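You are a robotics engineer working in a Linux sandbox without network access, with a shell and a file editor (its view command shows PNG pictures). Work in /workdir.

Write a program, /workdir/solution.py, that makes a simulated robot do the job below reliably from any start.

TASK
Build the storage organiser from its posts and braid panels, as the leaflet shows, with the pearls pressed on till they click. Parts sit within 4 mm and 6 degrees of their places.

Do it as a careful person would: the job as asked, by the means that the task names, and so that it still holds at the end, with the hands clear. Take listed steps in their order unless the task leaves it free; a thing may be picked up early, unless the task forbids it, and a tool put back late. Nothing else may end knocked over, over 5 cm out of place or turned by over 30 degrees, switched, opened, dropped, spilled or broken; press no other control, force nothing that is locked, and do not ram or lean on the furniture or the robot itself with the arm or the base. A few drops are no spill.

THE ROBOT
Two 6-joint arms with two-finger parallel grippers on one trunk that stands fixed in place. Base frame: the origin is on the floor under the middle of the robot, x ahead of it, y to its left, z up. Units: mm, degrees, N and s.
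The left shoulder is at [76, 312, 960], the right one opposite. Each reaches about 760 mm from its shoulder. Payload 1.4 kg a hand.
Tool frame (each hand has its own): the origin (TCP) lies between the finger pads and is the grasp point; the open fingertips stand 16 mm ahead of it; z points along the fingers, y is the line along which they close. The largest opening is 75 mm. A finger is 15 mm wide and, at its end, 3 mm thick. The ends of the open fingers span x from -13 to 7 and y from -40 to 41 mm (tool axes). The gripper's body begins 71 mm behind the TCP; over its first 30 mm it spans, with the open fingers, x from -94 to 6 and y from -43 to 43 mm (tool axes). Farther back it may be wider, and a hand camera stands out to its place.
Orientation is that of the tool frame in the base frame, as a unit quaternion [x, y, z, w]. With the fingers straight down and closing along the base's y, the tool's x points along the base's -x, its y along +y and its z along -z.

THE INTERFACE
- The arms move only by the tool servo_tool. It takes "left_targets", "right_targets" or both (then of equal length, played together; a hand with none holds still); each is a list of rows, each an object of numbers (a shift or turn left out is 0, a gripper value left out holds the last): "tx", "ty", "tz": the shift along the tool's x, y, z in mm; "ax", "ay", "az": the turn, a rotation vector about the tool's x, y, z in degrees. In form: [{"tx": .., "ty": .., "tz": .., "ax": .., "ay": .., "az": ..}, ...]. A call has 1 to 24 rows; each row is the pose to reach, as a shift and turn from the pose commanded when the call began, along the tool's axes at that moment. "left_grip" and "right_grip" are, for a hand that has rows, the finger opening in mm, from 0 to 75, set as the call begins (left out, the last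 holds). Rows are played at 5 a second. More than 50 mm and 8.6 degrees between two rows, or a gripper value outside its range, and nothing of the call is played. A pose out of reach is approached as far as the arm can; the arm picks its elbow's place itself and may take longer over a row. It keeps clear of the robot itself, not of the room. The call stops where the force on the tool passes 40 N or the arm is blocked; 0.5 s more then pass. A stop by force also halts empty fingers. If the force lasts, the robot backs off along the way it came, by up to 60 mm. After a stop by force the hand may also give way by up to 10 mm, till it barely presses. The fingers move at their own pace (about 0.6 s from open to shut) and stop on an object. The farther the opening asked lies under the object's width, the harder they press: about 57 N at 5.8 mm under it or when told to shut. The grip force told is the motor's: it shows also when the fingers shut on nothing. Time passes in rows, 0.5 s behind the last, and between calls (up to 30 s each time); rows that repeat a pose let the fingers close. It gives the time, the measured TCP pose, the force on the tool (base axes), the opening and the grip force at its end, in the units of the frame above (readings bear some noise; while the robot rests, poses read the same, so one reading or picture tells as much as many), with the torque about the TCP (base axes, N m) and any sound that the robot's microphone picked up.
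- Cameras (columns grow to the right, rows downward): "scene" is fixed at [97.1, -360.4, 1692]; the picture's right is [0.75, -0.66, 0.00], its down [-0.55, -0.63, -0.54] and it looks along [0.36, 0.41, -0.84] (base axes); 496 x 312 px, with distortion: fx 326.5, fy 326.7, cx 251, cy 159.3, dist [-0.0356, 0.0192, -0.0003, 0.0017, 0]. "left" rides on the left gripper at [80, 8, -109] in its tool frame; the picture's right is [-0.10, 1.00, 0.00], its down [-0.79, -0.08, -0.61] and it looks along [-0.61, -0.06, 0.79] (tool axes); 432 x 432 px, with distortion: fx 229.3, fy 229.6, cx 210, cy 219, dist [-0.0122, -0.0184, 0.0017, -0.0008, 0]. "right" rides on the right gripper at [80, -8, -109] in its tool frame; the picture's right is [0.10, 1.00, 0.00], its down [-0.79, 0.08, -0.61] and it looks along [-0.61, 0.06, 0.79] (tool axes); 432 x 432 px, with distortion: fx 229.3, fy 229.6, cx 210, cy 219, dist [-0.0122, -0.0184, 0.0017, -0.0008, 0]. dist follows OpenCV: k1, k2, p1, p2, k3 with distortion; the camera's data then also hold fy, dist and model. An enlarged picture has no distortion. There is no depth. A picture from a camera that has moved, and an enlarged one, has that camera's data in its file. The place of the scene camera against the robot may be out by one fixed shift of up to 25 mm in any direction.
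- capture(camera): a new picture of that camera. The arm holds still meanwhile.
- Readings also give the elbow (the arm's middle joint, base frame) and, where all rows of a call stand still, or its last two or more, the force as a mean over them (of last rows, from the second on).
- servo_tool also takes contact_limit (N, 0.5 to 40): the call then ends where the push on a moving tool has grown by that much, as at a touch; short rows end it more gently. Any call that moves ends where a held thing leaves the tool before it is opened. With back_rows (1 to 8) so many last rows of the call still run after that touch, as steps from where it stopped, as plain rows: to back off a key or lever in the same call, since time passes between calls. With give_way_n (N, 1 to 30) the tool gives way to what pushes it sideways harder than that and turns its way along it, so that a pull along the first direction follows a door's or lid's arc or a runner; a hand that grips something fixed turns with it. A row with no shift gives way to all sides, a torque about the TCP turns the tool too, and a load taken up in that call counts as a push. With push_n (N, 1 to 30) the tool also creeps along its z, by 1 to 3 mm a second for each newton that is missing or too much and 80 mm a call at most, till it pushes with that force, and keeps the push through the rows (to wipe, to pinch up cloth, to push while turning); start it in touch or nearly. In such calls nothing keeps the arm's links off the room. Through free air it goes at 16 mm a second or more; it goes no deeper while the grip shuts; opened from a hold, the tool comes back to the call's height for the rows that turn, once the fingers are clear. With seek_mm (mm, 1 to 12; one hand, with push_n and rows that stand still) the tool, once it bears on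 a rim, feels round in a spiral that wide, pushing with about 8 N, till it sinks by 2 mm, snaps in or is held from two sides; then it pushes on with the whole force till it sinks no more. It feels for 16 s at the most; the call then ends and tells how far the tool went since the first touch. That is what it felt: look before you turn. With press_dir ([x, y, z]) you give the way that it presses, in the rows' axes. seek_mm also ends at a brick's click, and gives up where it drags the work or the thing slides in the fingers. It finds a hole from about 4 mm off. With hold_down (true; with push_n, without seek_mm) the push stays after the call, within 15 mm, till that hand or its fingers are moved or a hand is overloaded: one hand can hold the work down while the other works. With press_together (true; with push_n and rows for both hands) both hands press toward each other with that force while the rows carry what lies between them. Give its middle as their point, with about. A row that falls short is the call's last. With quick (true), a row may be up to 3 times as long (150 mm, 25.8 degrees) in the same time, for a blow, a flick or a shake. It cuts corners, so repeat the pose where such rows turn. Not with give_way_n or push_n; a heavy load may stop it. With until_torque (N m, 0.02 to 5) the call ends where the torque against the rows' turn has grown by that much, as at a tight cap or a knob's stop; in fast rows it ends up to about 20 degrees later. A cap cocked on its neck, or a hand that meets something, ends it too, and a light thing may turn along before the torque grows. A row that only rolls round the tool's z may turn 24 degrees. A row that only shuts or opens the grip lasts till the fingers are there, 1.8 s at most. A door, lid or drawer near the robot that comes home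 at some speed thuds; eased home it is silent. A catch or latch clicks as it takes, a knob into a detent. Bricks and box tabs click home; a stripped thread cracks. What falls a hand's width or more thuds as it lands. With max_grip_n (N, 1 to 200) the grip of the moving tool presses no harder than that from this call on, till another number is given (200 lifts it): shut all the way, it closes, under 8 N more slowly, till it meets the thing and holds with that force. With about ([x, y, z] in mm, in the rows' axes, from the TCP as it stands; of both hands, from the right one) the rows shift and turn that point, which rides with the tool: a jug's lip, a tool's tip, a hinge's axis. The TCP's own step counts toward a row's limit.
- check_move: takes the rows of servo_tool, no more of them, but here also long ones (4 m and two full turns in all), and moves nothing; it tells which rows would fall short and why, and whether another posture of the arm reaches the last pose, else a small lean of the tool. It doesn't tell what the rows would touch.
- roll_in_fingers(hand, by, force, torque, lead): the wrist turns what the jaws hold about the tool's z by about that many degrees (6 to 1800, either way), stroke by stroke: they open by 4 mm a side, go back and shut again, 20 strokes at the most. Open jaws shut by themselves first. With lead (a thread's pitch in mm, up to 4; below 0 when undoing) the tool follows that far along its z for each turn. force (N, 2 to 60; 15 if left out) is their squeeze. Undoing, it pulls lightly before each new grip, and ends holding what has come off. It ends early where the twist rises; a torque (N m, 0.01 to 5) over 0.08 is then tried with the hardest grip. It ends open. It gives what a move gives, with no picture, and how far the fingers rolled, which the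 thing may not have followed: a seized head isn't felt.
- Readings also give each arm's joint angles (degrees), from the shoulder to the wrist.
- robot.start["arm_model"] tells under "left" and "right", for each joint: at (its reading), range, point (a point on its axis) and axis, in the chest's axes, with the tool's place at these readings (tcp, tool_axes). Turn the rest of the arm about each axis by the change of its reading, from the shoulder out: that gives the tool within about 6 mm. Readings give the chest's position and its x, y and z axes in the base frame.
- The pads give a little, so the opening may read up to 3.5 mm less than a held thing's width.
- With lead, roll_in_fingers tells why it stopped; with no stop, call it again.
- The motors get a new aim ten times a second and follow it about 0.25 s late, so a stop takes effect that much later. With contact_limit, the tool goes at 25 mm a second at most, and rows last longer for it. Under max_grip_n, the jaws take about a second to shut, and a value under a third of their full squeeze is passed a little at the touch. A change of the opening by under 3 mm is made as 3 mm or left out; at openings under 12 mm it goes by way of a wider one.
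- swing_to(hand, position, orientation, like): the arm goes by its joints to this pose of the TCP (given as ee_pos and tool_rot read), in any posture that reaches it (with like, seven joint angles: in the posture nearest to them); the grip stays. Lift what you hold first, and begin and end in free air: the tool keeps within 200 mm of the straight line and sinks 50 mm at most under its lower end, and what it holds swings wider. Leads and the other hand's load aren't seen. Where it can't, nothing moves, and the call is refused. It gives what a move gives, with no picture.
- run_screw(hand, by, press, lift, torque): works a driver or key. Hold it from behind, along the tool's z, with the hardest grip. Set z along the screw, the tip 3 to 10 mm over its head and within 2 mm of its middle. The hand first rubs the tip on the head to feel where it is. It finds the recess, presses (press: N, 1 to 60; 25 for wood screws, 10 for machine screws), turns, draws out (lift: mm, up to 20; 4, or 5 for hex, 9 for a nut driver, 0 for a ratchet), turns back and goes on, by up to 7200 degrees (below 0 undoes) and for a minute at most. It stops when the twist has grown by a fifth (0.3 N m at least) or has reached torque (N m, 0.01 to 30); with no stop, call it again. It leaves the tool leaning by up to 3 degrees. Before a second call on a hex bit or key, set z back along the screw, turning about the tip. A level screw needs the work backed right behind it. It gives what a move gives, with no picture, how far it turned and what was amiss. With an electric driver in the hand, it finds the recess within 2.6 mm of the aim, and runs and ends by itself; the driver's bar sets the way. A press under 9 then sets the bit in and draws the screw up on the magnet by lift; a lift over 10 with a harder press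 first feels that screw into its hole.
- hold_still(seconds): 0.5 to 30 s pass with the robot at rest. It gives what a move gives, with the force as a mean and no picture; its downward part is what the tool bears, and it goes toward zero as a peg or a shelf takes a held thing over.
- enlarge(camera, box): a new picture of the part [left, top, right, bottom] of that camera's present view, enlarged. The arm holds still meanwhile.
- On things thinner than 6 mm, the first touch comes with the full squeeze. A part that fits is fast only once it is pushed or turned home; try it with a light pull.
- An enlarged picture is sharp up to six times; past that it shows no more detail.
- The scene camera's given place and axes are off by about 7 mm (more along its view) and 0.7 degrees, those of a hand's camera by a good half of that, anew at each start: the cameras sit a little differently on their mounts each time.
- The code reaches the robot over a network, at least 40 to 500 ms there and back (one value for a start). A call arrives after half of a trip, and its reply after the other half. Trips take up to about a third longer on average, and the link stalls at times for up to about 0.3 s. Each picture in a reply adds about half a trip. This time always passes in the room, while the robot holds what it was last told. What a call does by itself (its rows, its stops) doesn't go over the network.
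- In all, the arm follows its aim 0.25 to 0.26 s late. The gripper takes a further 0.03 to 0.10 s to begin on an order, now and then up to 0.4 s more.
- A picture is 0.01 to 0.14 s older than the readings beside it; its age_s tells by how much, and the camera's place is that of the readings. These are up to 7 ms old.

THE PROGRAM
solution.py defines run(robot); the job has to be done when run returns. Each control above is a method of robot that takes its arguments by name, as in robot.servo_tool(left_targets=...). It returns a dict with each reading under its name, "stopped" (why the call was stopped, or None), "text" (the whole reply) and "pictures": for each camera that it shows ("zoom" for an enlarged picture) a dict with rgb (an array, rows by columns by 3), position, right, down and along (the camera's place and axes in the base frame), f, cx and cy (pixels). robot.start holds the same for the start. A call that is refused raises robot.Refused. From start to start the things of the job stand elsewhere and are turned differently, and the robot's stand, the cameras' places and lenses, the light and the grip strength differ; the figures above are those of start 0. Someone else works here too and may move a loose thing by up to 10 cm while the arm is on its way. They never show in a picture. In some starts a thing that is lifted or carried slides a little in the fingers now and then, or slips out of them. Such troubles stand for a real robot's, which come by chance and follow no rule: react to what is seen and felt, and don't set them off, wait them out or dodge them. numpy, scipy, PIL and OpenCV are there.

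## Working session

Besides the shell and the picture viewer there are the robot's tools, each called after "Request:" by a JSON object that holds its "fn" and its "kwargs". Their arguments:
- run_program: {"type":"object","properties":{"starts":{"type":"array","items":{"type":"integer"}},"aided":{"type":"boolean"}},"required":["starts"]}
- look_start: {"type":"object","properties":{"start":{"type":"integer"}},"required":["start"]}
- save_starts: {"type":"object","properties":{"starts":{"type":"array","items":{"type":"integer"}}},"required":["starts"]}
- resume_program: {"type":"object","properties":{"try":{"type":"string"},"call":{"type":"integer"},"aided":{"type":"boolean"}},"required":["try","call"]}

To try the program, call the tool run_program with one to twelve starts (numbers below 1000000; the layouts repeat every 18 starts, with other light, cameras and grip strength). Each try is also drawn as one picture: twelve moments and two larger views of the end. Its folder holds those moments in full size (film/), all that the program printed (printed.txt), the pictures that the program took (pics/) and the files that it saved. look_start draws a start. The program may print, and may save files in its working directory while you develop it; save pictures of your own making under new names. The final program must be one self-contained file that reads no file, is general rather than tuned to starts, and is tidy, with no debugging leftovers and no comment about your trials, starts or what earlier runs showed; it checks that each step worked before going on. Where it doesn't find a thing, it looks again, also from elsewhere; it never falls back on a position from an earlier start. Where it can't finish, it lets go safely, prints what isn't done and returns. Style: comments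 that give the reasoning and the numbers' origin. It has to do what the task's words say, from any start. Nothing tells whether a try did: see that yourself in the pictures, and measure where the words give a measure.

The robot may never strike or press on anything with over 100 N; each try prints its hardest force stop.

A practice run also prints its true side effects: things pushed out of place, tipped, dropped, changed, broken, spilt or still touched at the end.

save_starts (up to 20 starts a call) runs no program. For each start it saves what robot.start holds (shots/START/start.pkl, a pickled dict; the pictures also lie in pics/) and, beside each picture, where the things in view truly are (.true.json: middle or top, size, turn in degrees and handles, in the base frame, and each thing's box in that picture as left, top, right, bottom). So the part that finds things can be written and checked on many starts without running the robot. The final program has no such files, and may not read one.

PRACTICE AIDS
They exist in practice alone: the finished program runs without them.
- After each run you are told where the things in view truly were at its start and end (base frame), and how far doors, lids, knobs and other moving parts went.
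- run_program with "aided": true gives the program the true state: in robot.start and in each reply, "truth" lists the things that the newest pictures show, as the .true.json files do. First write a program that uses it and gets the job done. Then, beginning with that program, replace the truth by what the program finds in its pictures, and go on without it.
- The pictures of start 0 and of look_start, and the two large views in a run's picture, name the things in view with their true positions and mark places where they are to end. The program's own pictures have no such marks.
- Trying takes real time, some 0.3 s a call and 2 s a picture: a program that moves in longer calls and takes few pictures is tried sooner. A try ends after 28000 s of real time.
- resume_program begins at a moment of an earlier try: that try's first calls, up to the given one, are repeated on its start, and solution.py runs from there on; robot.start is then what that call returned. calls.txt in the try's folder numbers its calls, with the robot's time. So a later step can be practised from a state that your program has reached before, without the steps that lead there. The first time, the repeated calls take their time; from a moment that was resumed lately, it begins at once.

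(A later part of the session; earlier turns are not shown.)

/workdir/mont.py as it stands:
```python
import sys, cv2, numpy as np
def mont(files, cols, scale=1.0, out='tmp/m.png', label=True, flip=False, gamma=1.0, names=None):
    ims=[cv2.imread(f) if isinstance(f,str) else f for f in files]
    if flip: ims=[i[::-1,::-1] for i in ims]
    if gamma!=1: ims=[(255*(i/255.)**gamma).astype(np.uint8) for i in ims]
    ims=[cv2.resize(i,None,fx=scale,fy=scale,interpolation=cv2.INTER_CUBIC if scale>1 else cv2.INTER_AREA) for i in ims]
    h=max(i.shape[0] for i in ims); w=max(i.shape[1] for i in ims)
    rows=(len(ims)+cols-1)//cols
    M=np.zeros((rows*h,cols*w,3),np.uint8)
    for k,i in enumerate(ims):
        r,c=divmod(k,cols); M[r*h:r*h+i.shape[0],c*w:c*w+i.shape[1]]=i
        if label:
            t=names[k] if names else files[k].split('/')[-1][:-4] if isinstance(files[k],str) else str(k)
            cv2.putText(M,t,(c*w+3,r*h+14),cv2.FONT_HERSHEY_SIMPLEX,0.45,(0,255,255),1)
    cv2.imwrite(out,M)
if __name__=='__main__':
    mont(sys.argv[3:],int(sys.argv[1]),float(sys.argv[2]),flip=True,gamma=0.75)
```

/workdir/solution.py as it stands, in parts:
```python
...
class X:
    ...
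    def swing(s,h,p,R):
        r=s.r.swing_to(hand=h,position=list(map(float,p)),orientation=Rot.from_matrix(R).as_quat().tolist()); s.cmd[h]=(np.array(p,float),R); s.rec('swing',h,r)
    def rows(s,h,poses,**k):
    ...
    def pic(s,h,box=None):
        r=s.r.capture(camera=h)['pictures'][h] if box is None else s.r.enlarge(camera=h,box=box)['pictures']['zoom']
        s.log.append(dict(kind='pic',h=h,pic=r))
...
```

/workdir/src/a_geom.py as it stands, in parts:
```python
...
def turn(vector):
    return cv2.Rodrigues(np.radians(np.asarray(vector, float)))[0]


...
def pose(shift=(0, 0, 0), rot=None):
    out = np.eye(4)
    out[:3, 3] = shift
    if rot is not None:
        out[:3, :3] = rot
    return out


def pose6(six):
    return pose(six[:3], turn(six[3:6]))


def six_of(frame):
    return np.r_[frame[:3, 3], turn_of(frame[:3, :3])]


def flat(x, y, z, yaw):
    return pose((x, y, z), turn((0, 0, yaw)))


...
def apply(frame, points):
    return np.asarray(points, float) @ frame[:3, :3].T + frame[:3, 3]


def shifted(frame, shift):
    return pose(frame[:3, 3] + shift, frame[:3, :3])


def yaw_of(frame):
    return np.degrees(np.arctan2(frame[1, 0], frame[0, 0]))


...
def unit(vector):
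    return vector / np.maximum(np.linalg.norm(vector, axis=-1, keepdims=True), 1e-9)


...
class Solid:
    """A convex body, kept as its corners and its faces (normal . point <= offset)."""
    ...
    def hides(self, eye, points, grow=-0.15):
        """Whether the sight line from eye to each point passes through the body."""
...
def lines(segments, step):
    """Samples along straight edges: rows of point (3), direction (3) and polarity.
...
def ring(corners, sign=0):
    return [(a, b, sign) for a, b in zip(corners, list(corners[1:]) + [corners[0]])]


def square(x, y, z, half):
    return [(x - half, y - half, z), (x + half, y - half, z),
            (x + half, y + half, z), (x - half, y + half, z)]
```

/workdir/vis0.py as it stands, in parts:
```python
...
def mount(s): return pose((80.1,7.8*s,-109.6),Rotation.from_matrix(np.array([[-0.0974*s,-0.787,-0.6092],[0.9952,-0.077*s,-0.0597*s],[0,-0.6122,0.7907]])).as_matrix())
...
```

View /workdir/tmp/m.png

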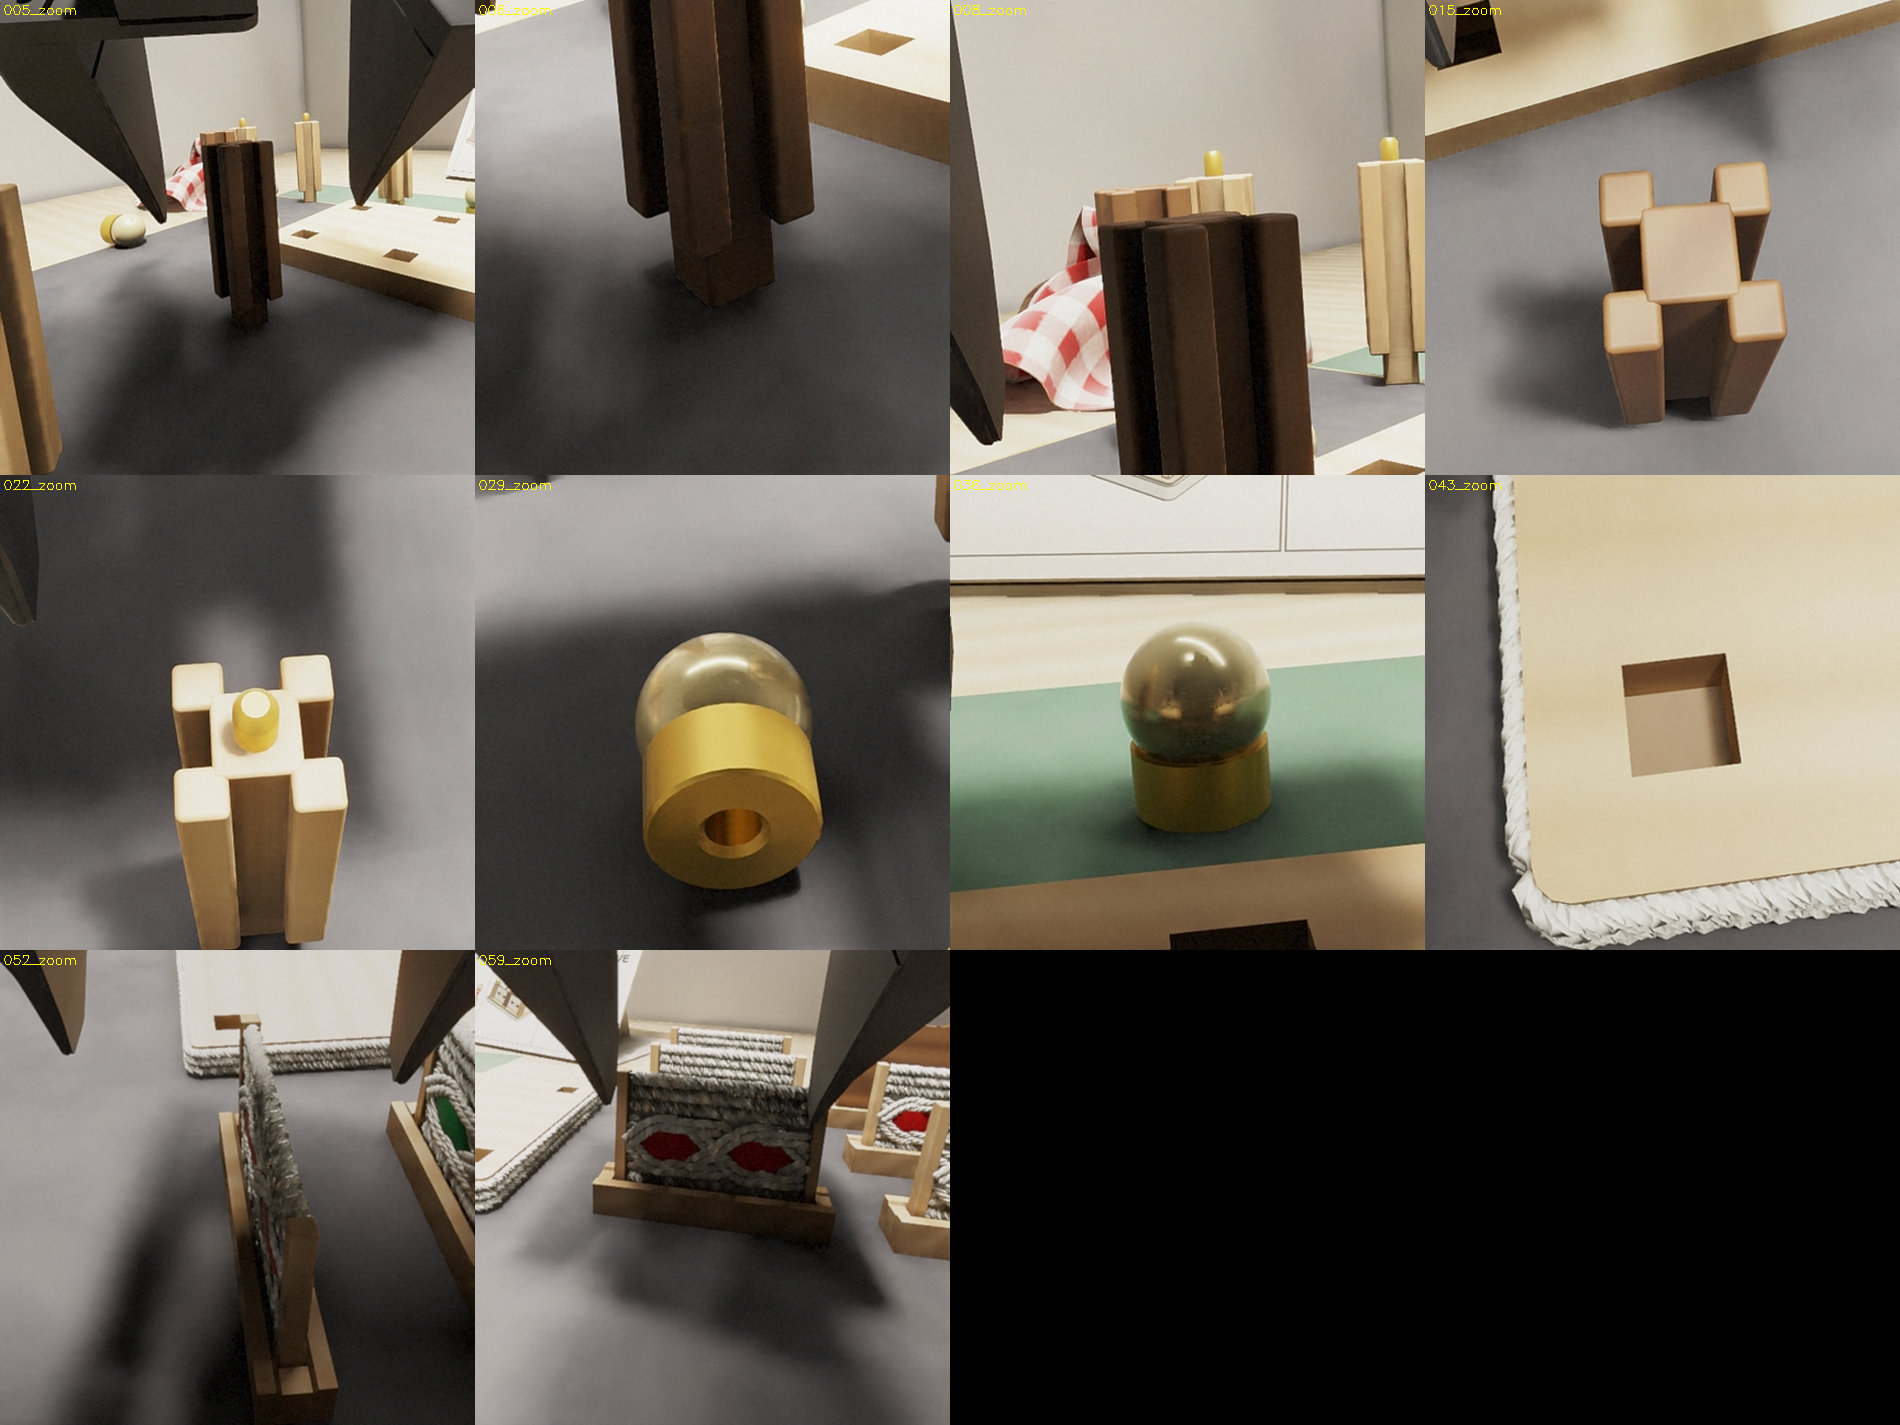

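```bash
cd /workdir
cat > src/b_parts.py <<'E'
# ---------------------------------------------------------------- the kit
# Sizes were measured in enlarged pictures of the parts.

BOARD_Z = 749.0                  # top of the black work board; the table is 9 mm lower
TABLE_Z = 740.0
BASE_Z = 765.0                   # top of the base and of the spare drilled block
PITCH = 100.0                    # between neighbouring holes of the base
HOLE = 6.2                       # half width of a hole
TENON, TENON_LENGTH = 5.5, 12.0  # half width and length of a post's foot
POST_HEIGHT = 66.0               # from its shoulder to its top
CORE, LUG, GROOVE = 6.0, 11.0, 4.2
STUD_RADIUS, STUD_HEIGHT = 3.0, 8.0
BALL_RADIUS, BALL_Z = 11.0, 19.0
COLLAR_RADIUS, COLLAR_HEIGHT = 10.0, 11.0
PANEL_HALF, PANEL_THICK, PANEL_HEIGHT = 43.0, 3.0, 62.0
CORNERS = [(1, 1), (-1, 1), (-1, -1), (1, -1)]


class Shape:
    """Convex solids for hiding and collisions, and the edges that a camera can see."""

    def __init__(self, solids, segments, step, curved=None):
        self.solids, self.curved = solids, curved
        self.straight = lines(segments, step) if segments else np.zeros((0, 7))

    def edges(self, eye):
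        rows = self.straight
        for solid in self.solids:
            rows = rows[~solid.hides(eye, rows[:, :3], -0.35)]
        return np.r_[rows, self.curved(eye)] if self.curved else rows


def circle(centre, axis, radius, count):
    u = unit(np.cross(axis, EX if abs(axis[0]) < 0.9 else EY))
    v = np.cross(axis, u)
    angle = np.linspace(0, 2 * np.pi, count, endpoint=False)[:, None]
    out = np.cos(angle) * u + np.sin(angle) * v
    return np.c_[centre + radius * out, np.cross(axis, out), np.zeros(count)]


def flanks(eye, radius, z0, z1, count):
    """The two outlines of an upright cylinder."""
    spread = np.arccos(min(1.0, radius / max(np.hypot(*eye[:2]), 1e-6)))
    angles = np.arctan2(eye[1], eye[0]) + np.array([-spread, spread])
    return np.array([(radius * np.cos(a), radius * np.sin(a), z, 0, 0, 1, 0)
                     for a in angles for z in np.linspace(z0, z1, count)])


def prism(radius, z0, z1):
    return Solid(np.r_[circle(z0 * EZ, EZ, radius, 12), circle(z1 * EZ, EZ, radius, 12)][:, :3])


def stud_edges(eye):
    rim = circle((POST_HEIGHT + STUD_HEIGHT) * EZ, EZ, STUD_RADIUS - 1.3, 12)
    foot = circle(POST_HEIGHT * EZ, EZ, STUD_RADIUS, 16)
    return np.r_[flanks(eye, STUD_RADIUS, POST_HEIGHT + 1, POST_HEIGHT + 6, 5),
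                 rim[rim[:, :2] @ eye[:2] < 0], foot[foot[:, :2] @ eye[:2] > 0]]


def post_shape(stud):
    """A square core with a lug at each corner; the origin is at the shoulder over the tenon."""
    top = POST_HEIGHT
    solids = [box(-CORE, CORE, -CORE, CORE, 0, top),
              box(-TENON, TENON, -TENON, TENON, -TENON_LENGTH, 0)]
    segments = ring(square(0, 0, -TENON_LENGTH, TENON))
    outer, inner = LUG - 0.2, GROOVE + 0.2    # the lugs' edges are slightly rounded
    for sx, sy in CORNERS:
        solids.append(box(sx * GROOVE, sx * LUG, sy * GROOVE, sy * LUG, 0, top))
        outline = [(sx * x, sy * y) for x, y in
                   [(CORE, inner), (outer, inner), (outer, outer), (inner, outer), (inner, CORE)]]
        segments += [((x, y, 1), (x, y, top - 1)) for x, y in outline[1:4]]
        for z in (0.2, top - 0.2):
            segments += [((*a, z), (*b, z)) for a, b in zip(outline, outline[1:])] * 2
        segments += [((sx * TENON, sy * TENON, -TENON_LENGTH), (sx * TENON, sy * TENON, 0))] * 2
    for axis in (turn((0, 0, 90 * k)) for k in range(4)):
        segments.append((axis @ (CORE - 0.2, -GROOVE, top - 0.2), axis @ (CORE - 0.2, GROOVE, top - 0.2)))
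    if stud:
        solids.append(prism(STUD_RADIUS, top, top + STUD_HEIGHT - 0.7))
    return Shape(solids, segments, 3.5, stud_edges if stud else None)


def pearl_edges(eye):
    """The ball's outline, the collar's flanks and rims, and the socket's mouth."""
    centre = BALL_Z * EZ
    reach = np.linalg.norm(eye - centre)
    toward = (eye - centre) / reach
    ball = circle(centre + toward * BALL_RADIUS ** 2 / reach, toward,
                  BALL_RADIUS * np.sqrt(1 - (BALL_RADIUS / reach) ** 2), 56)
    ball = ball[~COLLAR.hides(eye, ball[:, :3], 0.5) & (ball[:, 2] > COLLAR_HEIGHT + 1)]
    rows = [flanks(eye, COLLAR_RADIUS, 1.5, COLLAR_HEIGHT - 1.5, 7)]
    for z, facing in ((0.2, eye[2] < 0), (COLLAR_HEIGHT - 0.2, eye[2] > COLLAR_HEIGHT)):
        rim = circle(z * EZ, EZ, COLLAR_RADIUS - 0.15, 40)
        rows.append(rim[facing | ((eye[:2] - rim[:, :2]) * rim[:, :2]).sum(1).__gt__(0)])
    if eye[2] < -0.25 * reach:
        rows.append(circle(0 * EZ, EZ, 3.7, 16))
    rows = np.vstack(rows)
    sight = rows[:, :3] - eye
    along = np.clip((sight @ (centre - eye)) / (sight ** 2).sum(1), 0, 1)
    clear = np.linalg.norm(eye + along[:, None] * sight - centre, axis=1) > BALL_RADIUS + 0.2
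    return np.r_[ball, rows[clear]]


def plate_shape(xs, ys, half_x, half_y):
    """A drilled plate; the origin is the middle of its top, which is lighter than its holes."""
    holes = [edge for x in xs for y in ys for edge in ring(square(x, y, 0, HOLE), -1)]
    return Shape([box(-half_x, half_x, -half_y, half_y, -16, 0)], holes, 2.0)


COLLAR = prism(COLLAR_RADIUS, 0, COLLAR_HEIGHT)
PEARL = Shape([COLLAR, Solid(np.vstack([circle((BALL_Z + BALL_RADIUS * np.sin(a)) * EZ, EZ,
                                               BALL_RADIUS * np.cos(a), 8)[:, :3]
                                        for a in np.radians([-35, 0, 35, 70])]))],
              [], 0, pearl_edges)
LIGHT_POST, DARK_POST = post_shape(True), post_shape(False)
BASE = plate_shape((-PITCH / 2, PITCH / 2), (-PITCH, 0, PITCH), 70.5, 120.5)


E
cat > src/c_vision.py <<'E'
# ---------------------------------------------------------------- seeing


class Body:
    """A rigid thing whose pose can be fitted. A hand is a body that carries a camera."""

    def __init__(self, shape, frame, kind=""):
        self.shape, self.pose, self.kind = shape, frame, kind

    def solids(self):
        return [solid.at(self.pose) for solid in self.shape.solids]


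class Picture:
    """One picture, taken from hand (a Body) by the camera at mount in the tool's frame."""

    def __init__(self, raw):
        self.rgb = np.asarray(raw["rgb"]).astype(np.float32)
        self.focal = np.array([raw["f"], raw.get("fy", raw["f"])])
        self.centre = np.array([raw["cx"], raw["cy"]])
        self.dist = raw.get("dist")
        axes = np.array([raw["right"], raw["down"], raw["along"]]).T
        self.read = pose(raw["position"], Rotation.from_matrix(axes).as_matrix())
        self.hand = self.mount = self.side = None
        self.maps = {}

    @property
    def camera(self):
        return self.hand.pose @ self.mount

    def pixels(self, points):
        """Where points, given in the camera's frame, appear."""
        xy = points[..., :2] / np.maximum(points[..., 2:], 5)
        if self.dist is not None:
            k1, k2, p1, p2 = self.dist[:4]
            x, y = xy[..., 0], xy[..., 1]
            r2 = np.minimum(x * x + y * y, 2.2)
            gain = 1 + k1 * r2 + k2 * r2 * r2
            xy = np.stack([x * gain + 2 * p1 * x * y + p2 * (r2 + 2 * x * x),
                           y * gain + p1 * (r2 + 2 * y * y) + 2 * p2 * x * y], -1)
        return xy * self.focal + self.centre

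    def project(self, points):
        return self.pixels(apply(inv(self.camera), points))

    def inside(self, uv, border=3):
        limit = np.array(self.rgb.shape[1::-1]) - 1 - border
        return ((uv > border) & (uv < limit)).all(-1)

    def sample(self, uv, image=None):
        image = self.rgb if image is None else image
        flat_uv = np.clip(uv.reshape(-1, 2), -9, 9999).astype(np.float32)
        count = len(flat_uv)
        grid = np.resize(flat_uv, (count // 1024 + 1, 1024, 2))
        out = cv2.remap(image, grid, None, cv2.INTER_LINEAR, borderMode=cv2.BORDER_REPLICATE)
        return out.reshape((-1,) + image.shape[2:])[:count].reshape(uv.shape[:-1] + image.shape[2:])

    def hidden(self, points, bodies, grow=0.8):
        """Which points are out of sight behind the fingers or these bodies."""
        eye = self.camera[:3, 3]
        out = np.zeros(len(points), bool)
        for body in [self.hand, *bodies]:
            frame = inv(body.pose)
            local_eye, local = apply(frame, eye), apply(frame, points)
            for solid in body.shape.solids:
                out |= solid.hides(local_eye, local, grow)
        return out

    def visible_edges(self, body, others):
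        rows = body.shape.edges(apply(inv(body.pose), self.camera[:3, 3]))
        points = apply(body.pose, rows[:, :3])
        local = apply(inv(self.camera), points)
        keep = self.inside(self.pixels(local)) & (local[:, 2] > 20)
        if body is not self.hand:
            keep[keep] = ~self.hidden(points[keep], [o for o in others if o is not body])
        return rows[keep]

    def normals(self, frame, rows):
        """Pixels and edge normals of a body's edge samples, the body being at frame."""
        local = inv(self.camera) @ frame
        uv = self.pixels(apply(local, rows[:, :3]))
        along = unit(self.pixels(apply(local, rows[:, :3] + 0.2 * rows[:, 3:6])) - uv)
        return uv, np.c_[along[:, 1], -along[:, 0]]

    def find_edges(self, uv, normal, polarity, reach):
        """The likeliest edge within reach (px) along each normal, and its contrast."""
        offsets = np.arange(-np.ceil(reach) - 2, np.ceil(reach) + 2.01, 0.5)
        grid = uv[:, None] + offsets[None, :, None] * normal[:, None]
        along = np.c_[-normal[:, 1], normal[:, 0]][:, None]
        profile = sum(self.sample(grid + k * along) for k in (-1.5, -0.5, 0.5, 1.5)) / 4
        step = profile[:, 4:] + profile[:, 3:-1] - profile[:, 1:-3] - profile[:, :-4]
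        size = np.linalg.norm(step, axis=2)
        size[step.sum(2) * polarity[:, None] < 0] = 0
        peak = (size[:, 1:-1] >= size[:, :-2]) & (size[:, 1:-1] > size[:, 2:])
        contrast = peak * size[:, 1:-1] / (profile.sum(2)[:, 3:-3] + 120)
        offsets = offsets[3:-3]
        best = np.argmax(np.sqrt(contrast) * np.exp(-0.5 * (offsets / reach) ** 2), 1)
        row = np.arange(len(best))
        a, b, c = (size[row, best + k] for k in range(3))
        found = offsets[best] + 0.25 * np.clip((a - c) / np.minimum(a - 2 * b + c, -1e-6), -1, 1)
        return uv + found[:, None] * normal, contrast[row, best]

    def edge_map(self, blur):
        """The local structure tensor of the log colours, which lighting leaves much alone."""
        blur = round(max(blur, 0.5) * 2) / 2
        if blur not in self.maps:
            log = cv2.GaussianBlur(np.log(self.rgb + 30), (0, 0), max(0.7, 0.5 * blur))
            gx, gy = (cv2.Sobel(log, cv2.CV_32F, *d, scale=max(1, blur ** 0.5) / 8) for d in ((1, 0), (0, 1)))
            tensor = np.dstack([(gx * gx).sum(2), (gx * gy).sum(2), (gy * gy).sum(2)])
            self.maps[blur] = cv2.GaussianBlur(tensor, (0, 0), 0.7 * blur)
        return self.maps[blur]

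    def edge_score(self, uv, normal, blur):
        """From 0 to 1: how clearly an edge with this normal passes through each pixel."""
        xx, xy, yy = np.moveaxis(self.sample(uv, self.edge_map(blur)), -1, 0)
        nx, ny = normal[..., 0], normal[..., 1]
        across = np.maximum(xx * nx * nx + 2 * xy * nx * ny + yy * ny * ny, 0)
        strength = np.maximum(np.sqrt(across) - 1.5 * np.sqrt(np.maximum(xx + yy - across, 0)), 0)
        return strength / (strength + 0.06) * self.inside(uv)

    def scale(self, point):
        """Pixels per mm at a point."""
        return self.focal[0] / max(apply(inv(self.camera), point)[2], 30)


class Fit:
    """Fits the poses of bodies and hands to the edges in pictures, held by soft ties."""

    def __init__(self, pictures, others=()):
        self.pictures, self.others = list(pictures), list(others)
        self.free, self.shown, self.ties = [], [], []
        self.support, self.information = {}, None

    def tie(self, body, sigma, frame=None, to=None, axes=None, shown=True):
        """body lies at frame (on the body to, else in the room) within sigma.

        sigma holds three shifts and three turns, along the axes of the pose axes, which is
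        given in the body's own frame.
        """
        if frame is None:
            frame = body.pose if to is None else inv(to.pose) @ body.pose
        self.ties.append((body, to, frame, np.eye(4) if axes is None else axes, np.array(sigma, float)))
        if body not in self.free:
            self.free.append(body)
            if shown:
                self.shown.append(body)
        return self

    def tie_hands(self, shift=0.7, angle=0.15):
        """The calibrated arm is good to about this much (its gears' play remains)."""
        for hand in {id(p.hand): p.hand for p in self.pictures}.values():
            self.tie(hand, [shift] * 3 + [angle] * 3, shown=False)
        return self

    def slot(self, body):
        return slice(6 * self.free.index(body), 6 * self.free.index(body) + 6)

    def measure(self, reach):
        found = []
        for picture in self.pictures:
            for body in self.shown:
                rows = picture.visible_edges(body, self.shown + self.others)
                if len(rows):
                    scale = picture.scale(apply(body.pose, rows[:, :3].mean(0)))
                    pixels = float(np.clip(reach * scale, 1.5, 25))
                    uv, normal = picture.normals(body.pose, rows)
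                    edge, contrast = picture.find_edges(uv, normal, rows[:, 6], pixels)
                    found.append((picture, body, rows[:, :3], edge, normal, contrast, pixels, scale))
        return found

    def step(self, found):
        size = 6 * len(self.free)
        matrix, gradient = np.zeros((size, size)), np.zeros(size)
        counts = {body: np.zeros(2) for body in self.shown}
        for picture, body, points, edge, normal, contrast, pixels, scale in found:
            to_camera = inv(picture.camera) @ body.pose
            local = apply(to_camera, points)
            miss = ((picture.pixels(local) - edge) * normal).sum(1)
            slope = np.c_[normal, -(normal * local[:, :2]).sum(1) / local[:, 2]] * picture.focal[0] / local[:, 2:]
            rows = np.zeros((len(miss), size))
            in_body = slope @ to_camera[:3, :3]
            rows[:, self.slot(body)] = np.c_[in_body, np.radians(np.cross(points, in_body))]
            if picture.hand in self.free:
                in_hand = slope @ picture.mount[:3, :3].T
                lever = apply(picture.mount, local)
                rows[:, self.slot(picture.hand)] -= np.c_[in_hand, np.radians(np.cross(lever, in_hand))]
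            # Samples on one edge share their errors, so each counts as rather noisy.
            noise = np.hypot(0.45, 0.2 * scale)
            weight = np.clip(contrast / 0.08 - 0.25, 0, 1) / (1 + (miss / (0.55 * pixels)) ** 2) ** 2 / noise ** 2
            matrix += rows.T @ (weight[:, None] * rows)
            gradient += rows.T @ (weight * miss)
            counts[body] += ((contrast > 0.03) & (np.abs(miss) < max(0.7, 0.4 * scale))).sum(), len(miss)
        self.support = {body: (good / max(total, 1), int(good)) for body, (good, total) in counts.items()}
        self.information = matrix.copy()
        for body, to, frame, axes, sigma in self.ties:
            relative = body.pose if to is None else inv(to.pose) @ body.pose
            miss = six_of(inv(frame @ axes) @ relative @ axes) / sigma
            rows = np.zeros((6, size))
            rows[:, self.slot(body)] = adjoint(inv(axes)) / sigma[:, None]
            if to in self.free:
                rows[:, self.slot(to)] = -adjoint(inv(relative @ axes)) / sigma[:, None]
            matrix += rows.T @ rows
            gradient += rows.T @ miss
        self.covariance = np.linalg.inv(matrix)
        change = -self.covariance @ gradient
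        for body in self.free:
            body.pose = body.pose @ pose6(change[self.slot(body)])

    def solve(self, reaches=(2.5, 1.5, 0.9, 0.6)):
        """reaches: how far (mm) to look for each edge, pass by pass."""
        for reach in reaches:
            found = self.measure(reach)
            for _ in range(3):
                self.step(found)
        return self


def adjoint(frame):
    """Carries a small motion (mm, degrees) from a frame's axes to those of its parent."""
    rot = frame[:3, :3]
    out = np.zeros((6, 6))
    out[:3, :3] = out[3:, 3:] = rot
    out[:3, 3:] = np.radians(np.cross(frame[:3, 3], rot.T).T)
    return out


def search(pictures, body, frames, shifts, step, others=()):
    """Moves body to the best of the frames, each tried at all shifts; returns the score."""
    best = (-1.0, body.pose)
    for frame in frames:
        body.pose = frame
        total, count = np.zeros(len(shifts)), 0
        for picture in pictures:
            rows = picture.visible_edges(body, others)
            rows = rows[::max(1, len(rows) // 130)]
            if len(rows) < 8:
                continue
            _, normal = picture.normals(frame, rows)
            uv = picture.project(apply(frame, rows[:, :3])[None] + shifts[:, None])
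            blur = 0.4 * step * picture.scale(frame[:3, 3])
            total += picture.edge_score(uv, normal[None], blur).sum(1)
            count += len(rows)
        index = int(total.argmax())
        if count and total[index] / (count + 10) > best[0]:
            best = (total[index] / (count + 10), shifted(frame, shifts[index]))
    body.pose = best[1]
    return best[0]


def grid(reach, step, first=EX, second=EY, second_reach=None):
    """Shifts that cover a rectangle."""
    a, b = (np.linspace(-r, r, 2 * int(round(r / step)) + 1)
            for r in (reach, reach if second_reach is None else second_reach))
    return (a[:, None, None] * first + b[None, :, None] * second).reshape(-1, 3)


E
cat > src/d_kin.py <<'E'
# ---------------------------------------------------------------- the arms' geometry
# side is +1 for the left arm and -1 for the right. The six moving joints' axes, points and
# ranges are those of robot.start["arm_model"], turned to the posture REST.

REST = np.array([0.0, 0, 90, 0, 90, 0])
RANGE = np.array([[-148, 173], [-88, 118], [2, 175], [-88, 88], [2, 178], [-118, 118]], float)
JOINT_POINTS = np.array([(60, 0, 960), (80, 0, 960), (80, 0, 1224), (325, 0, 1284),
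                         (399, 0, 1284), (399, 0, 1284)], float)
UPPER_ARM, FOREARM, ELBOW_BEND = 264.0, np.hypot(245, 60), np.arctan2(60, 245)
WRIST_LINK, TOOL_LENGTH, TOOL_OFFSET = 74.0, 166.3, 44.0


def chain(side, joints):
    """The tool's pose, and each joint's axis and point."""
    frame, axes, points = np.eye(4), [], []
    for axis, point, angle in zip((-side * EZ, EY, EY, EY, side * EZ, -side * EX),
                                  JOINT_POINTS + 300 * side * EY, joints - REST):
        axes.append(frame[:3, :3] @ axis)
        points.append(apply(frame, point))
        rot = turn(axis * angle)
        frame = frame @ pose(point - rot @ point, rot)
    tool = pose((399 + TOOL_LENGTH, 300 * side, 1284 - TOOL_OFFSET), turn((0, 90, 0)))
    return frame @ tool, np.array(axes), np.array(points)


def joints_for(side, tool):
    """The elbow-up posture for a pose; out of reach, the elbow comes out straight."""
    rot = tool[:3, :3]
    wrist = tool[:3, 3] - TOOL_LENGTH * rot[:, 2] - TOOL_OFFSET * rot[:, 0] - (60, 300 * side, 960)
    swing = np.arctan2(wrist[1], wrist[0])
    local = turn((0, 0, -np.degrees(swing))) @ rot
    pitch = np.arctan2(-local[2, 2], local[0, 2])
    sway = np.arcsin(np.clip(local[1, 2], -1, 1))
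    across = (turn((0, np.degrees(pitch), 0)) @ turn((0, 0, np.degrees(sway)))).T @ local[:, 0]
    out = np.hypot(*wrist[:2]) - 20 - WRIST_LINK * np.cos(pitch)
    up = wrist[2] + WRIST_LINK * np.sin(pitch)
    cosine = (out ** 2 + up ** 2 - UPPER_ARM ** 2 - FOREARM ** 2) / (2 * UPPER_ARM * FOREARM)
    bend = np.arccos(np.clip(cosine, -1, 1))
    shoulder = np.arctan2(out, up) - np.arctan2(FOREARM * np.sin(bend), UPPER_ARM + FOREARM * np.cos(bend))
    elbow = bend + ELBOW_BEND
    return np.degrees([-side * swing, shoulder, elbow, pitch + np.pi / 2 - shoulder - elbow,
                       np.pi / 2 + side * sway, -side * np.arctan2(across[1], -across[2])])


def joint_room(joints):
    """Degrees left to the nearest limit; a nearly straight elbow or a locked wrist counts as one."""
    room = np.minimum(joints - RANGE[:, 0], RANGE[:, 1] - joints)
    return min(room.min(), (joints[2] - 26) / 2, room[4] - 8)


def camera_mount(side):
    """Where the hand's camera is meant to sit, in the tool's frame."""
    axes = [[-0.0974 * side, -0.787, -0.6092], [0.9952, -0.077 * side, -0.0597 * side], [0, -0.6122, 0.7907]]
    return pose((80.1, 7.8 * side, -109.6), Rotation.from_matrix(axes).as_matrix())


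def hand_shape(opening):
    """The fingers and the gripper's body as the hand's own camera sees them."""
    solids, segments = [box(-94, 8, -62, 62, -130, -64)], []
    for sign in (-1, 1):
        def at(x, y, z):
            return x, sign * (opening / 2 + y), z
        solids.append(Solid([at(x, y, z) for x, z, thick in
                             [(6.5, 15, 2), (-8, 15, 2), (-46, -42, 2), (8, -54, 22), (8, -72, 23), (-60, -72, 23)]
                             for y in (0, thick)]))
        segments += [(at(-11.7, 0, 10), at(-38.1, 0, -30), -sign), (at(7, 1.9, 11), at(7, 5.6, -10), sign),
                     (at(7, 7.1, -16), at(7.5, 19.9, -48), sign)] + [(at(5.8, 0.2, 14), at(5.8, 1.4, 14), sign)] * 2
    shape = Shape(solids, [], 0)
    shape.outline = Shape([], segments, 2.5)
    return shape


class Calibration:
    """What lies between the motors' readings and the true poses, learnt from the drilled plates.

    Each arm has six joint offsets, a shift and lean of its root, a small pose error of the hand
    and a sag of its three pitch joints. Each plate adds its x, y and yaw.
    """

    SIGMA = np.array([1.2, 2.5, 3, 4, 1.5, 3, 12, 8, 6, 0.6, 0.6, 0.2, 1, 1, 1, 0.3, 0.3, 0.3, 0.8, 0.8, 0.8])

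    def __init__(self):
        self.errors = {side: np.zeros(len(self.SIGMA)) for side in (1, -1)}
        self.mount = {side: camera_mount(side) for side in (1, -1)}
        self.plates, self.sightings = {}, []

    def true(self, side, read, errors=None):
        errors = self.errors[side] if errors is None else errors
        joints = joints_for(side, read)
        nominal, axes, points = chain(side, joints)
        weight = apply(nominal, (-TOOL_OFFSET, 0, -120))
        joints = joints + errors[:6]
        joints[1:4] += errors[18:] * (np.cross(weight - points, -EZ) * axes).sum(1)[1:4] / 300
        root = pose((60, 300 * side, 960))
        return root @ pose6(errors[6:12]) @ inv(root) @ chain(side, joints)[0] @ pose6(errors[12:18])

    def reading(self, side, tool):
        """The reading at which the tool truly stands at this pose."""
        read = tool
        for _ in range(4):
            read = read @ inv(self.true(side, read)) @ tool
        return read

    def place(self, picture):
        """Gives a picture the best known pose of its camera."""
        picture.mount = self.mount[picture.side]
        picture.hand.pose = self.true(picture.side, picture.read @ inv(camera_mount(picture.side)))
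        return picture

    def add(self, picture, name, plate, information):
        """Notes where a picture shows a plate; information is the fit's, in the plate's axes."""
        self.plates.setdefault(name, np.array([*plate.pose[:2, 3], yaw_of(plate.pose)]))
        spread = np.linalg.inv(information + 1e-4 * np.eye(6)) + np.diag([0.5] * 3 + [0.1] * 3) ** 2
        self.sightings.append((picture.side, picture.read @ inv(camera_mount(picture.side)),
                               inv(picture.camera) @ plate.pose, name,
                               np.linalg.cholesky(np.linalg.inv(spread)).T))

    def plate(self, name):
        x, y, yaw = self.plates[name]
        return flat(x, y, BASE_Z, yaw)

    def solve(self, passes=3):
        names, count = list(self.plates), len(self.SIGMA)
        sigma = np.r_[self.SIGMA, self.SIGMA, np.full(3 * len(names), 1e4)]
        values = np.concatenate([self.errors[1], self.errors[-1], *self.plates.values()])
        for _ in range(passes):
            matrix, gradient = np.diag(sigma ** -2), values / sigma ** 2
            for side, read, seen, name, weight in self.sightings:
                used = np.r_[np.arange(count) + (count if side < 0 else 0),
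                             2 * count + 3 * names.index(name) + np.arange(3)]

                def miss(part):
                    tool = self.true(side, read, part[:count])
                    plate = flat(*part[count:-1], BASE_Z, part[-1])
                    # The readings are right to some millimetres, which pins the frame itself.
                    return np.r_[weight @ six_of(inv(tool @ self.mount[side] @ seen) @ plate),
                                 (tool[:3, 3] - read[:3, 3]) / 20]

                now = miss(values[used])
                slope = np.array([miss(values[used] + 1e-3 * d) - now for d in np.eye(len(used))]).T / 1e-3
                trust = 1 / max(1.0, np.linalg.norm(now) / 5)
                matrix[np.ix_(used, used)] += trust * slope.T @ slope
                gradient[used] += trust * slope.T @ now
            values = values - np.linalg.solve(matrix, gradient)
        self.errors = {1: values[:count], -1: values[count:2 * count]}
        self.plates = dict(zip(names, values[2 * count:].reshape(-1, 3)))


E
cat > lib.py <<'E'
import glob as _g, pickle, json
for _f in sorted(_g.glob('/workdir/src/[a-y]_*.py')): exec(compile(open(_f).read(),_f,'exec'))
from mont import mont
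np.set_printoptions(precision=2,suppress=True,linewidth=200)
def load(path,side,cal,opening=75):
    d=json.load(open(path[:-4]+'.json')); d['rgb']=cv2.imread(path)[...,::-1].copy(); return mk(d,side,cal,opening)
def mk(d,side,cal,opening=75):
    p=Picture(d); p.side=side; p.hand=Body(hand_shape(opening),np.eye(4)); return cal.place(p)
def draw(pic,bodies,scale=1.5,gamma=0.75,others=(),pts=None):
    im=cv2.resize((255*(pic.rgb[...,::-1]/255.)**gamma).astype(np.uint8),None,fx=scale,fy=scale,interpolation=cv2.INTER_CUBIC)
    cols=[(0,255,0),(0,0,255),(255,0,255),(255,255,0),(255,0,0)]
    sets=[pic.project(apply(b.pose,pic.visible_edges(b,list(bodies)+list(others))[:,:3])) for b in bodies]+([pic.project(np.array(pts))] if pts is not None else [])
    for i,uv in enumerate(sets):
        for u,v in uv:
            if abs(u)<5000 and abs(v)<5000: cv2.circle(im,(int(round((u+.5)*scale-.5)),int(round((v+.5)*scale-.5))),1,cols[i%5],-1)
    return im[::-1,::-1].copy()
E
cat > tmp/p1.py <<'E'
import sys; sys.path.insert(0,'/workdir')
from lib import *
import time
OUT=pickle.load(open('tmp/calib.pkl','rb'))
L=pickle.load(open('runs/006_start0/log.pkl','rb'))
cal=Calibration()
for h,s in (('left',1),('right',-1)):
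    pics=[mk(e['pic'],s,cal) for e in L if e['kind']=='pic' and e['h']==h]
    med=mk(dict([e['pic'] for e in L if e['kind']=='pic' and e['h']==h][0],rgb=np.median([p.rgb for p in pics],0)),s,cal)
    out=Body(med.hand.shape.outline,med.hand.pose.copy()); med.hand.shape=Shape([],[],0)
    search([med],out,[shifted(out.pose,med.camera[:3,2]*d) for d in (-6,0,6)],grid(9,1,med.camera[:3,0],med.camera[:3,1]),1)
    F=Fit([med]).tie(out,[3,3,3,.25,.25,.25],frame=med.hand.pose,axes=med.mount).solve()
    cal.mount[s]=inv(out.pose)@med.camera; print(h,six_of(cal.mount[s])-six_of(camera_mount(s)),F.support[out])
    for p,r in zip(pics,OUT['006_start0',h]):
        cal.place(p); b=Body(BASE,p.camera@r['B']); F=Fit([p]).tie(b,[9,9,9,3,3,3]).solve((1.5,1))
        cal.add(p,'base',b,F.information)
t=time.time(); cal.solve(); print(time.time()-t,cal.plates,cal.errors)
print(np.std([six_of(inv(cal.true(s,r)@cal.mount[s]@seen)@cal.plate(n)) for s,r,seen,n,w in cal.sightings],0))
pickle.dump((cal.errors,cal.mount,cal.plates),open('tmp/cal0.pkl','wb'))
E
python3 tmp/p1.py
```

```text
left [-2.38  2.14  1.19 -0.26 -0.16  0.18] (np.float64(1.0), 98)
right [ 3.86  5.91  1.93  0.15 -0.01 -0.12] (np.float64(1.0), 98)
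5.277375936508179 {'base': array([500.01,   3.02,  -0.15])} {1: array([-0.46, -0.08, -0.54, -0.44, -1.29, -0.89, -2.27,  4.32,  1.08,  0.6 ,  0.59,  0.01,  0.88,  0.3 , -1.81,  0.11, -0.26, -0.01, -0.16,  0.43,  0.17]), -1: array([-0.52,  1.97, -1.92,  3.36, -2.25, -1.01,  9.47, -0.51, -0.66, -0.71,  0.04, -0.01,  0.75, -0.37, -1.06, -0.11, -0.15,  0.02, -0.64,  0.67,  0.88])}
[0.52 0.88 0.51 0.1  0.12 0.12]
```

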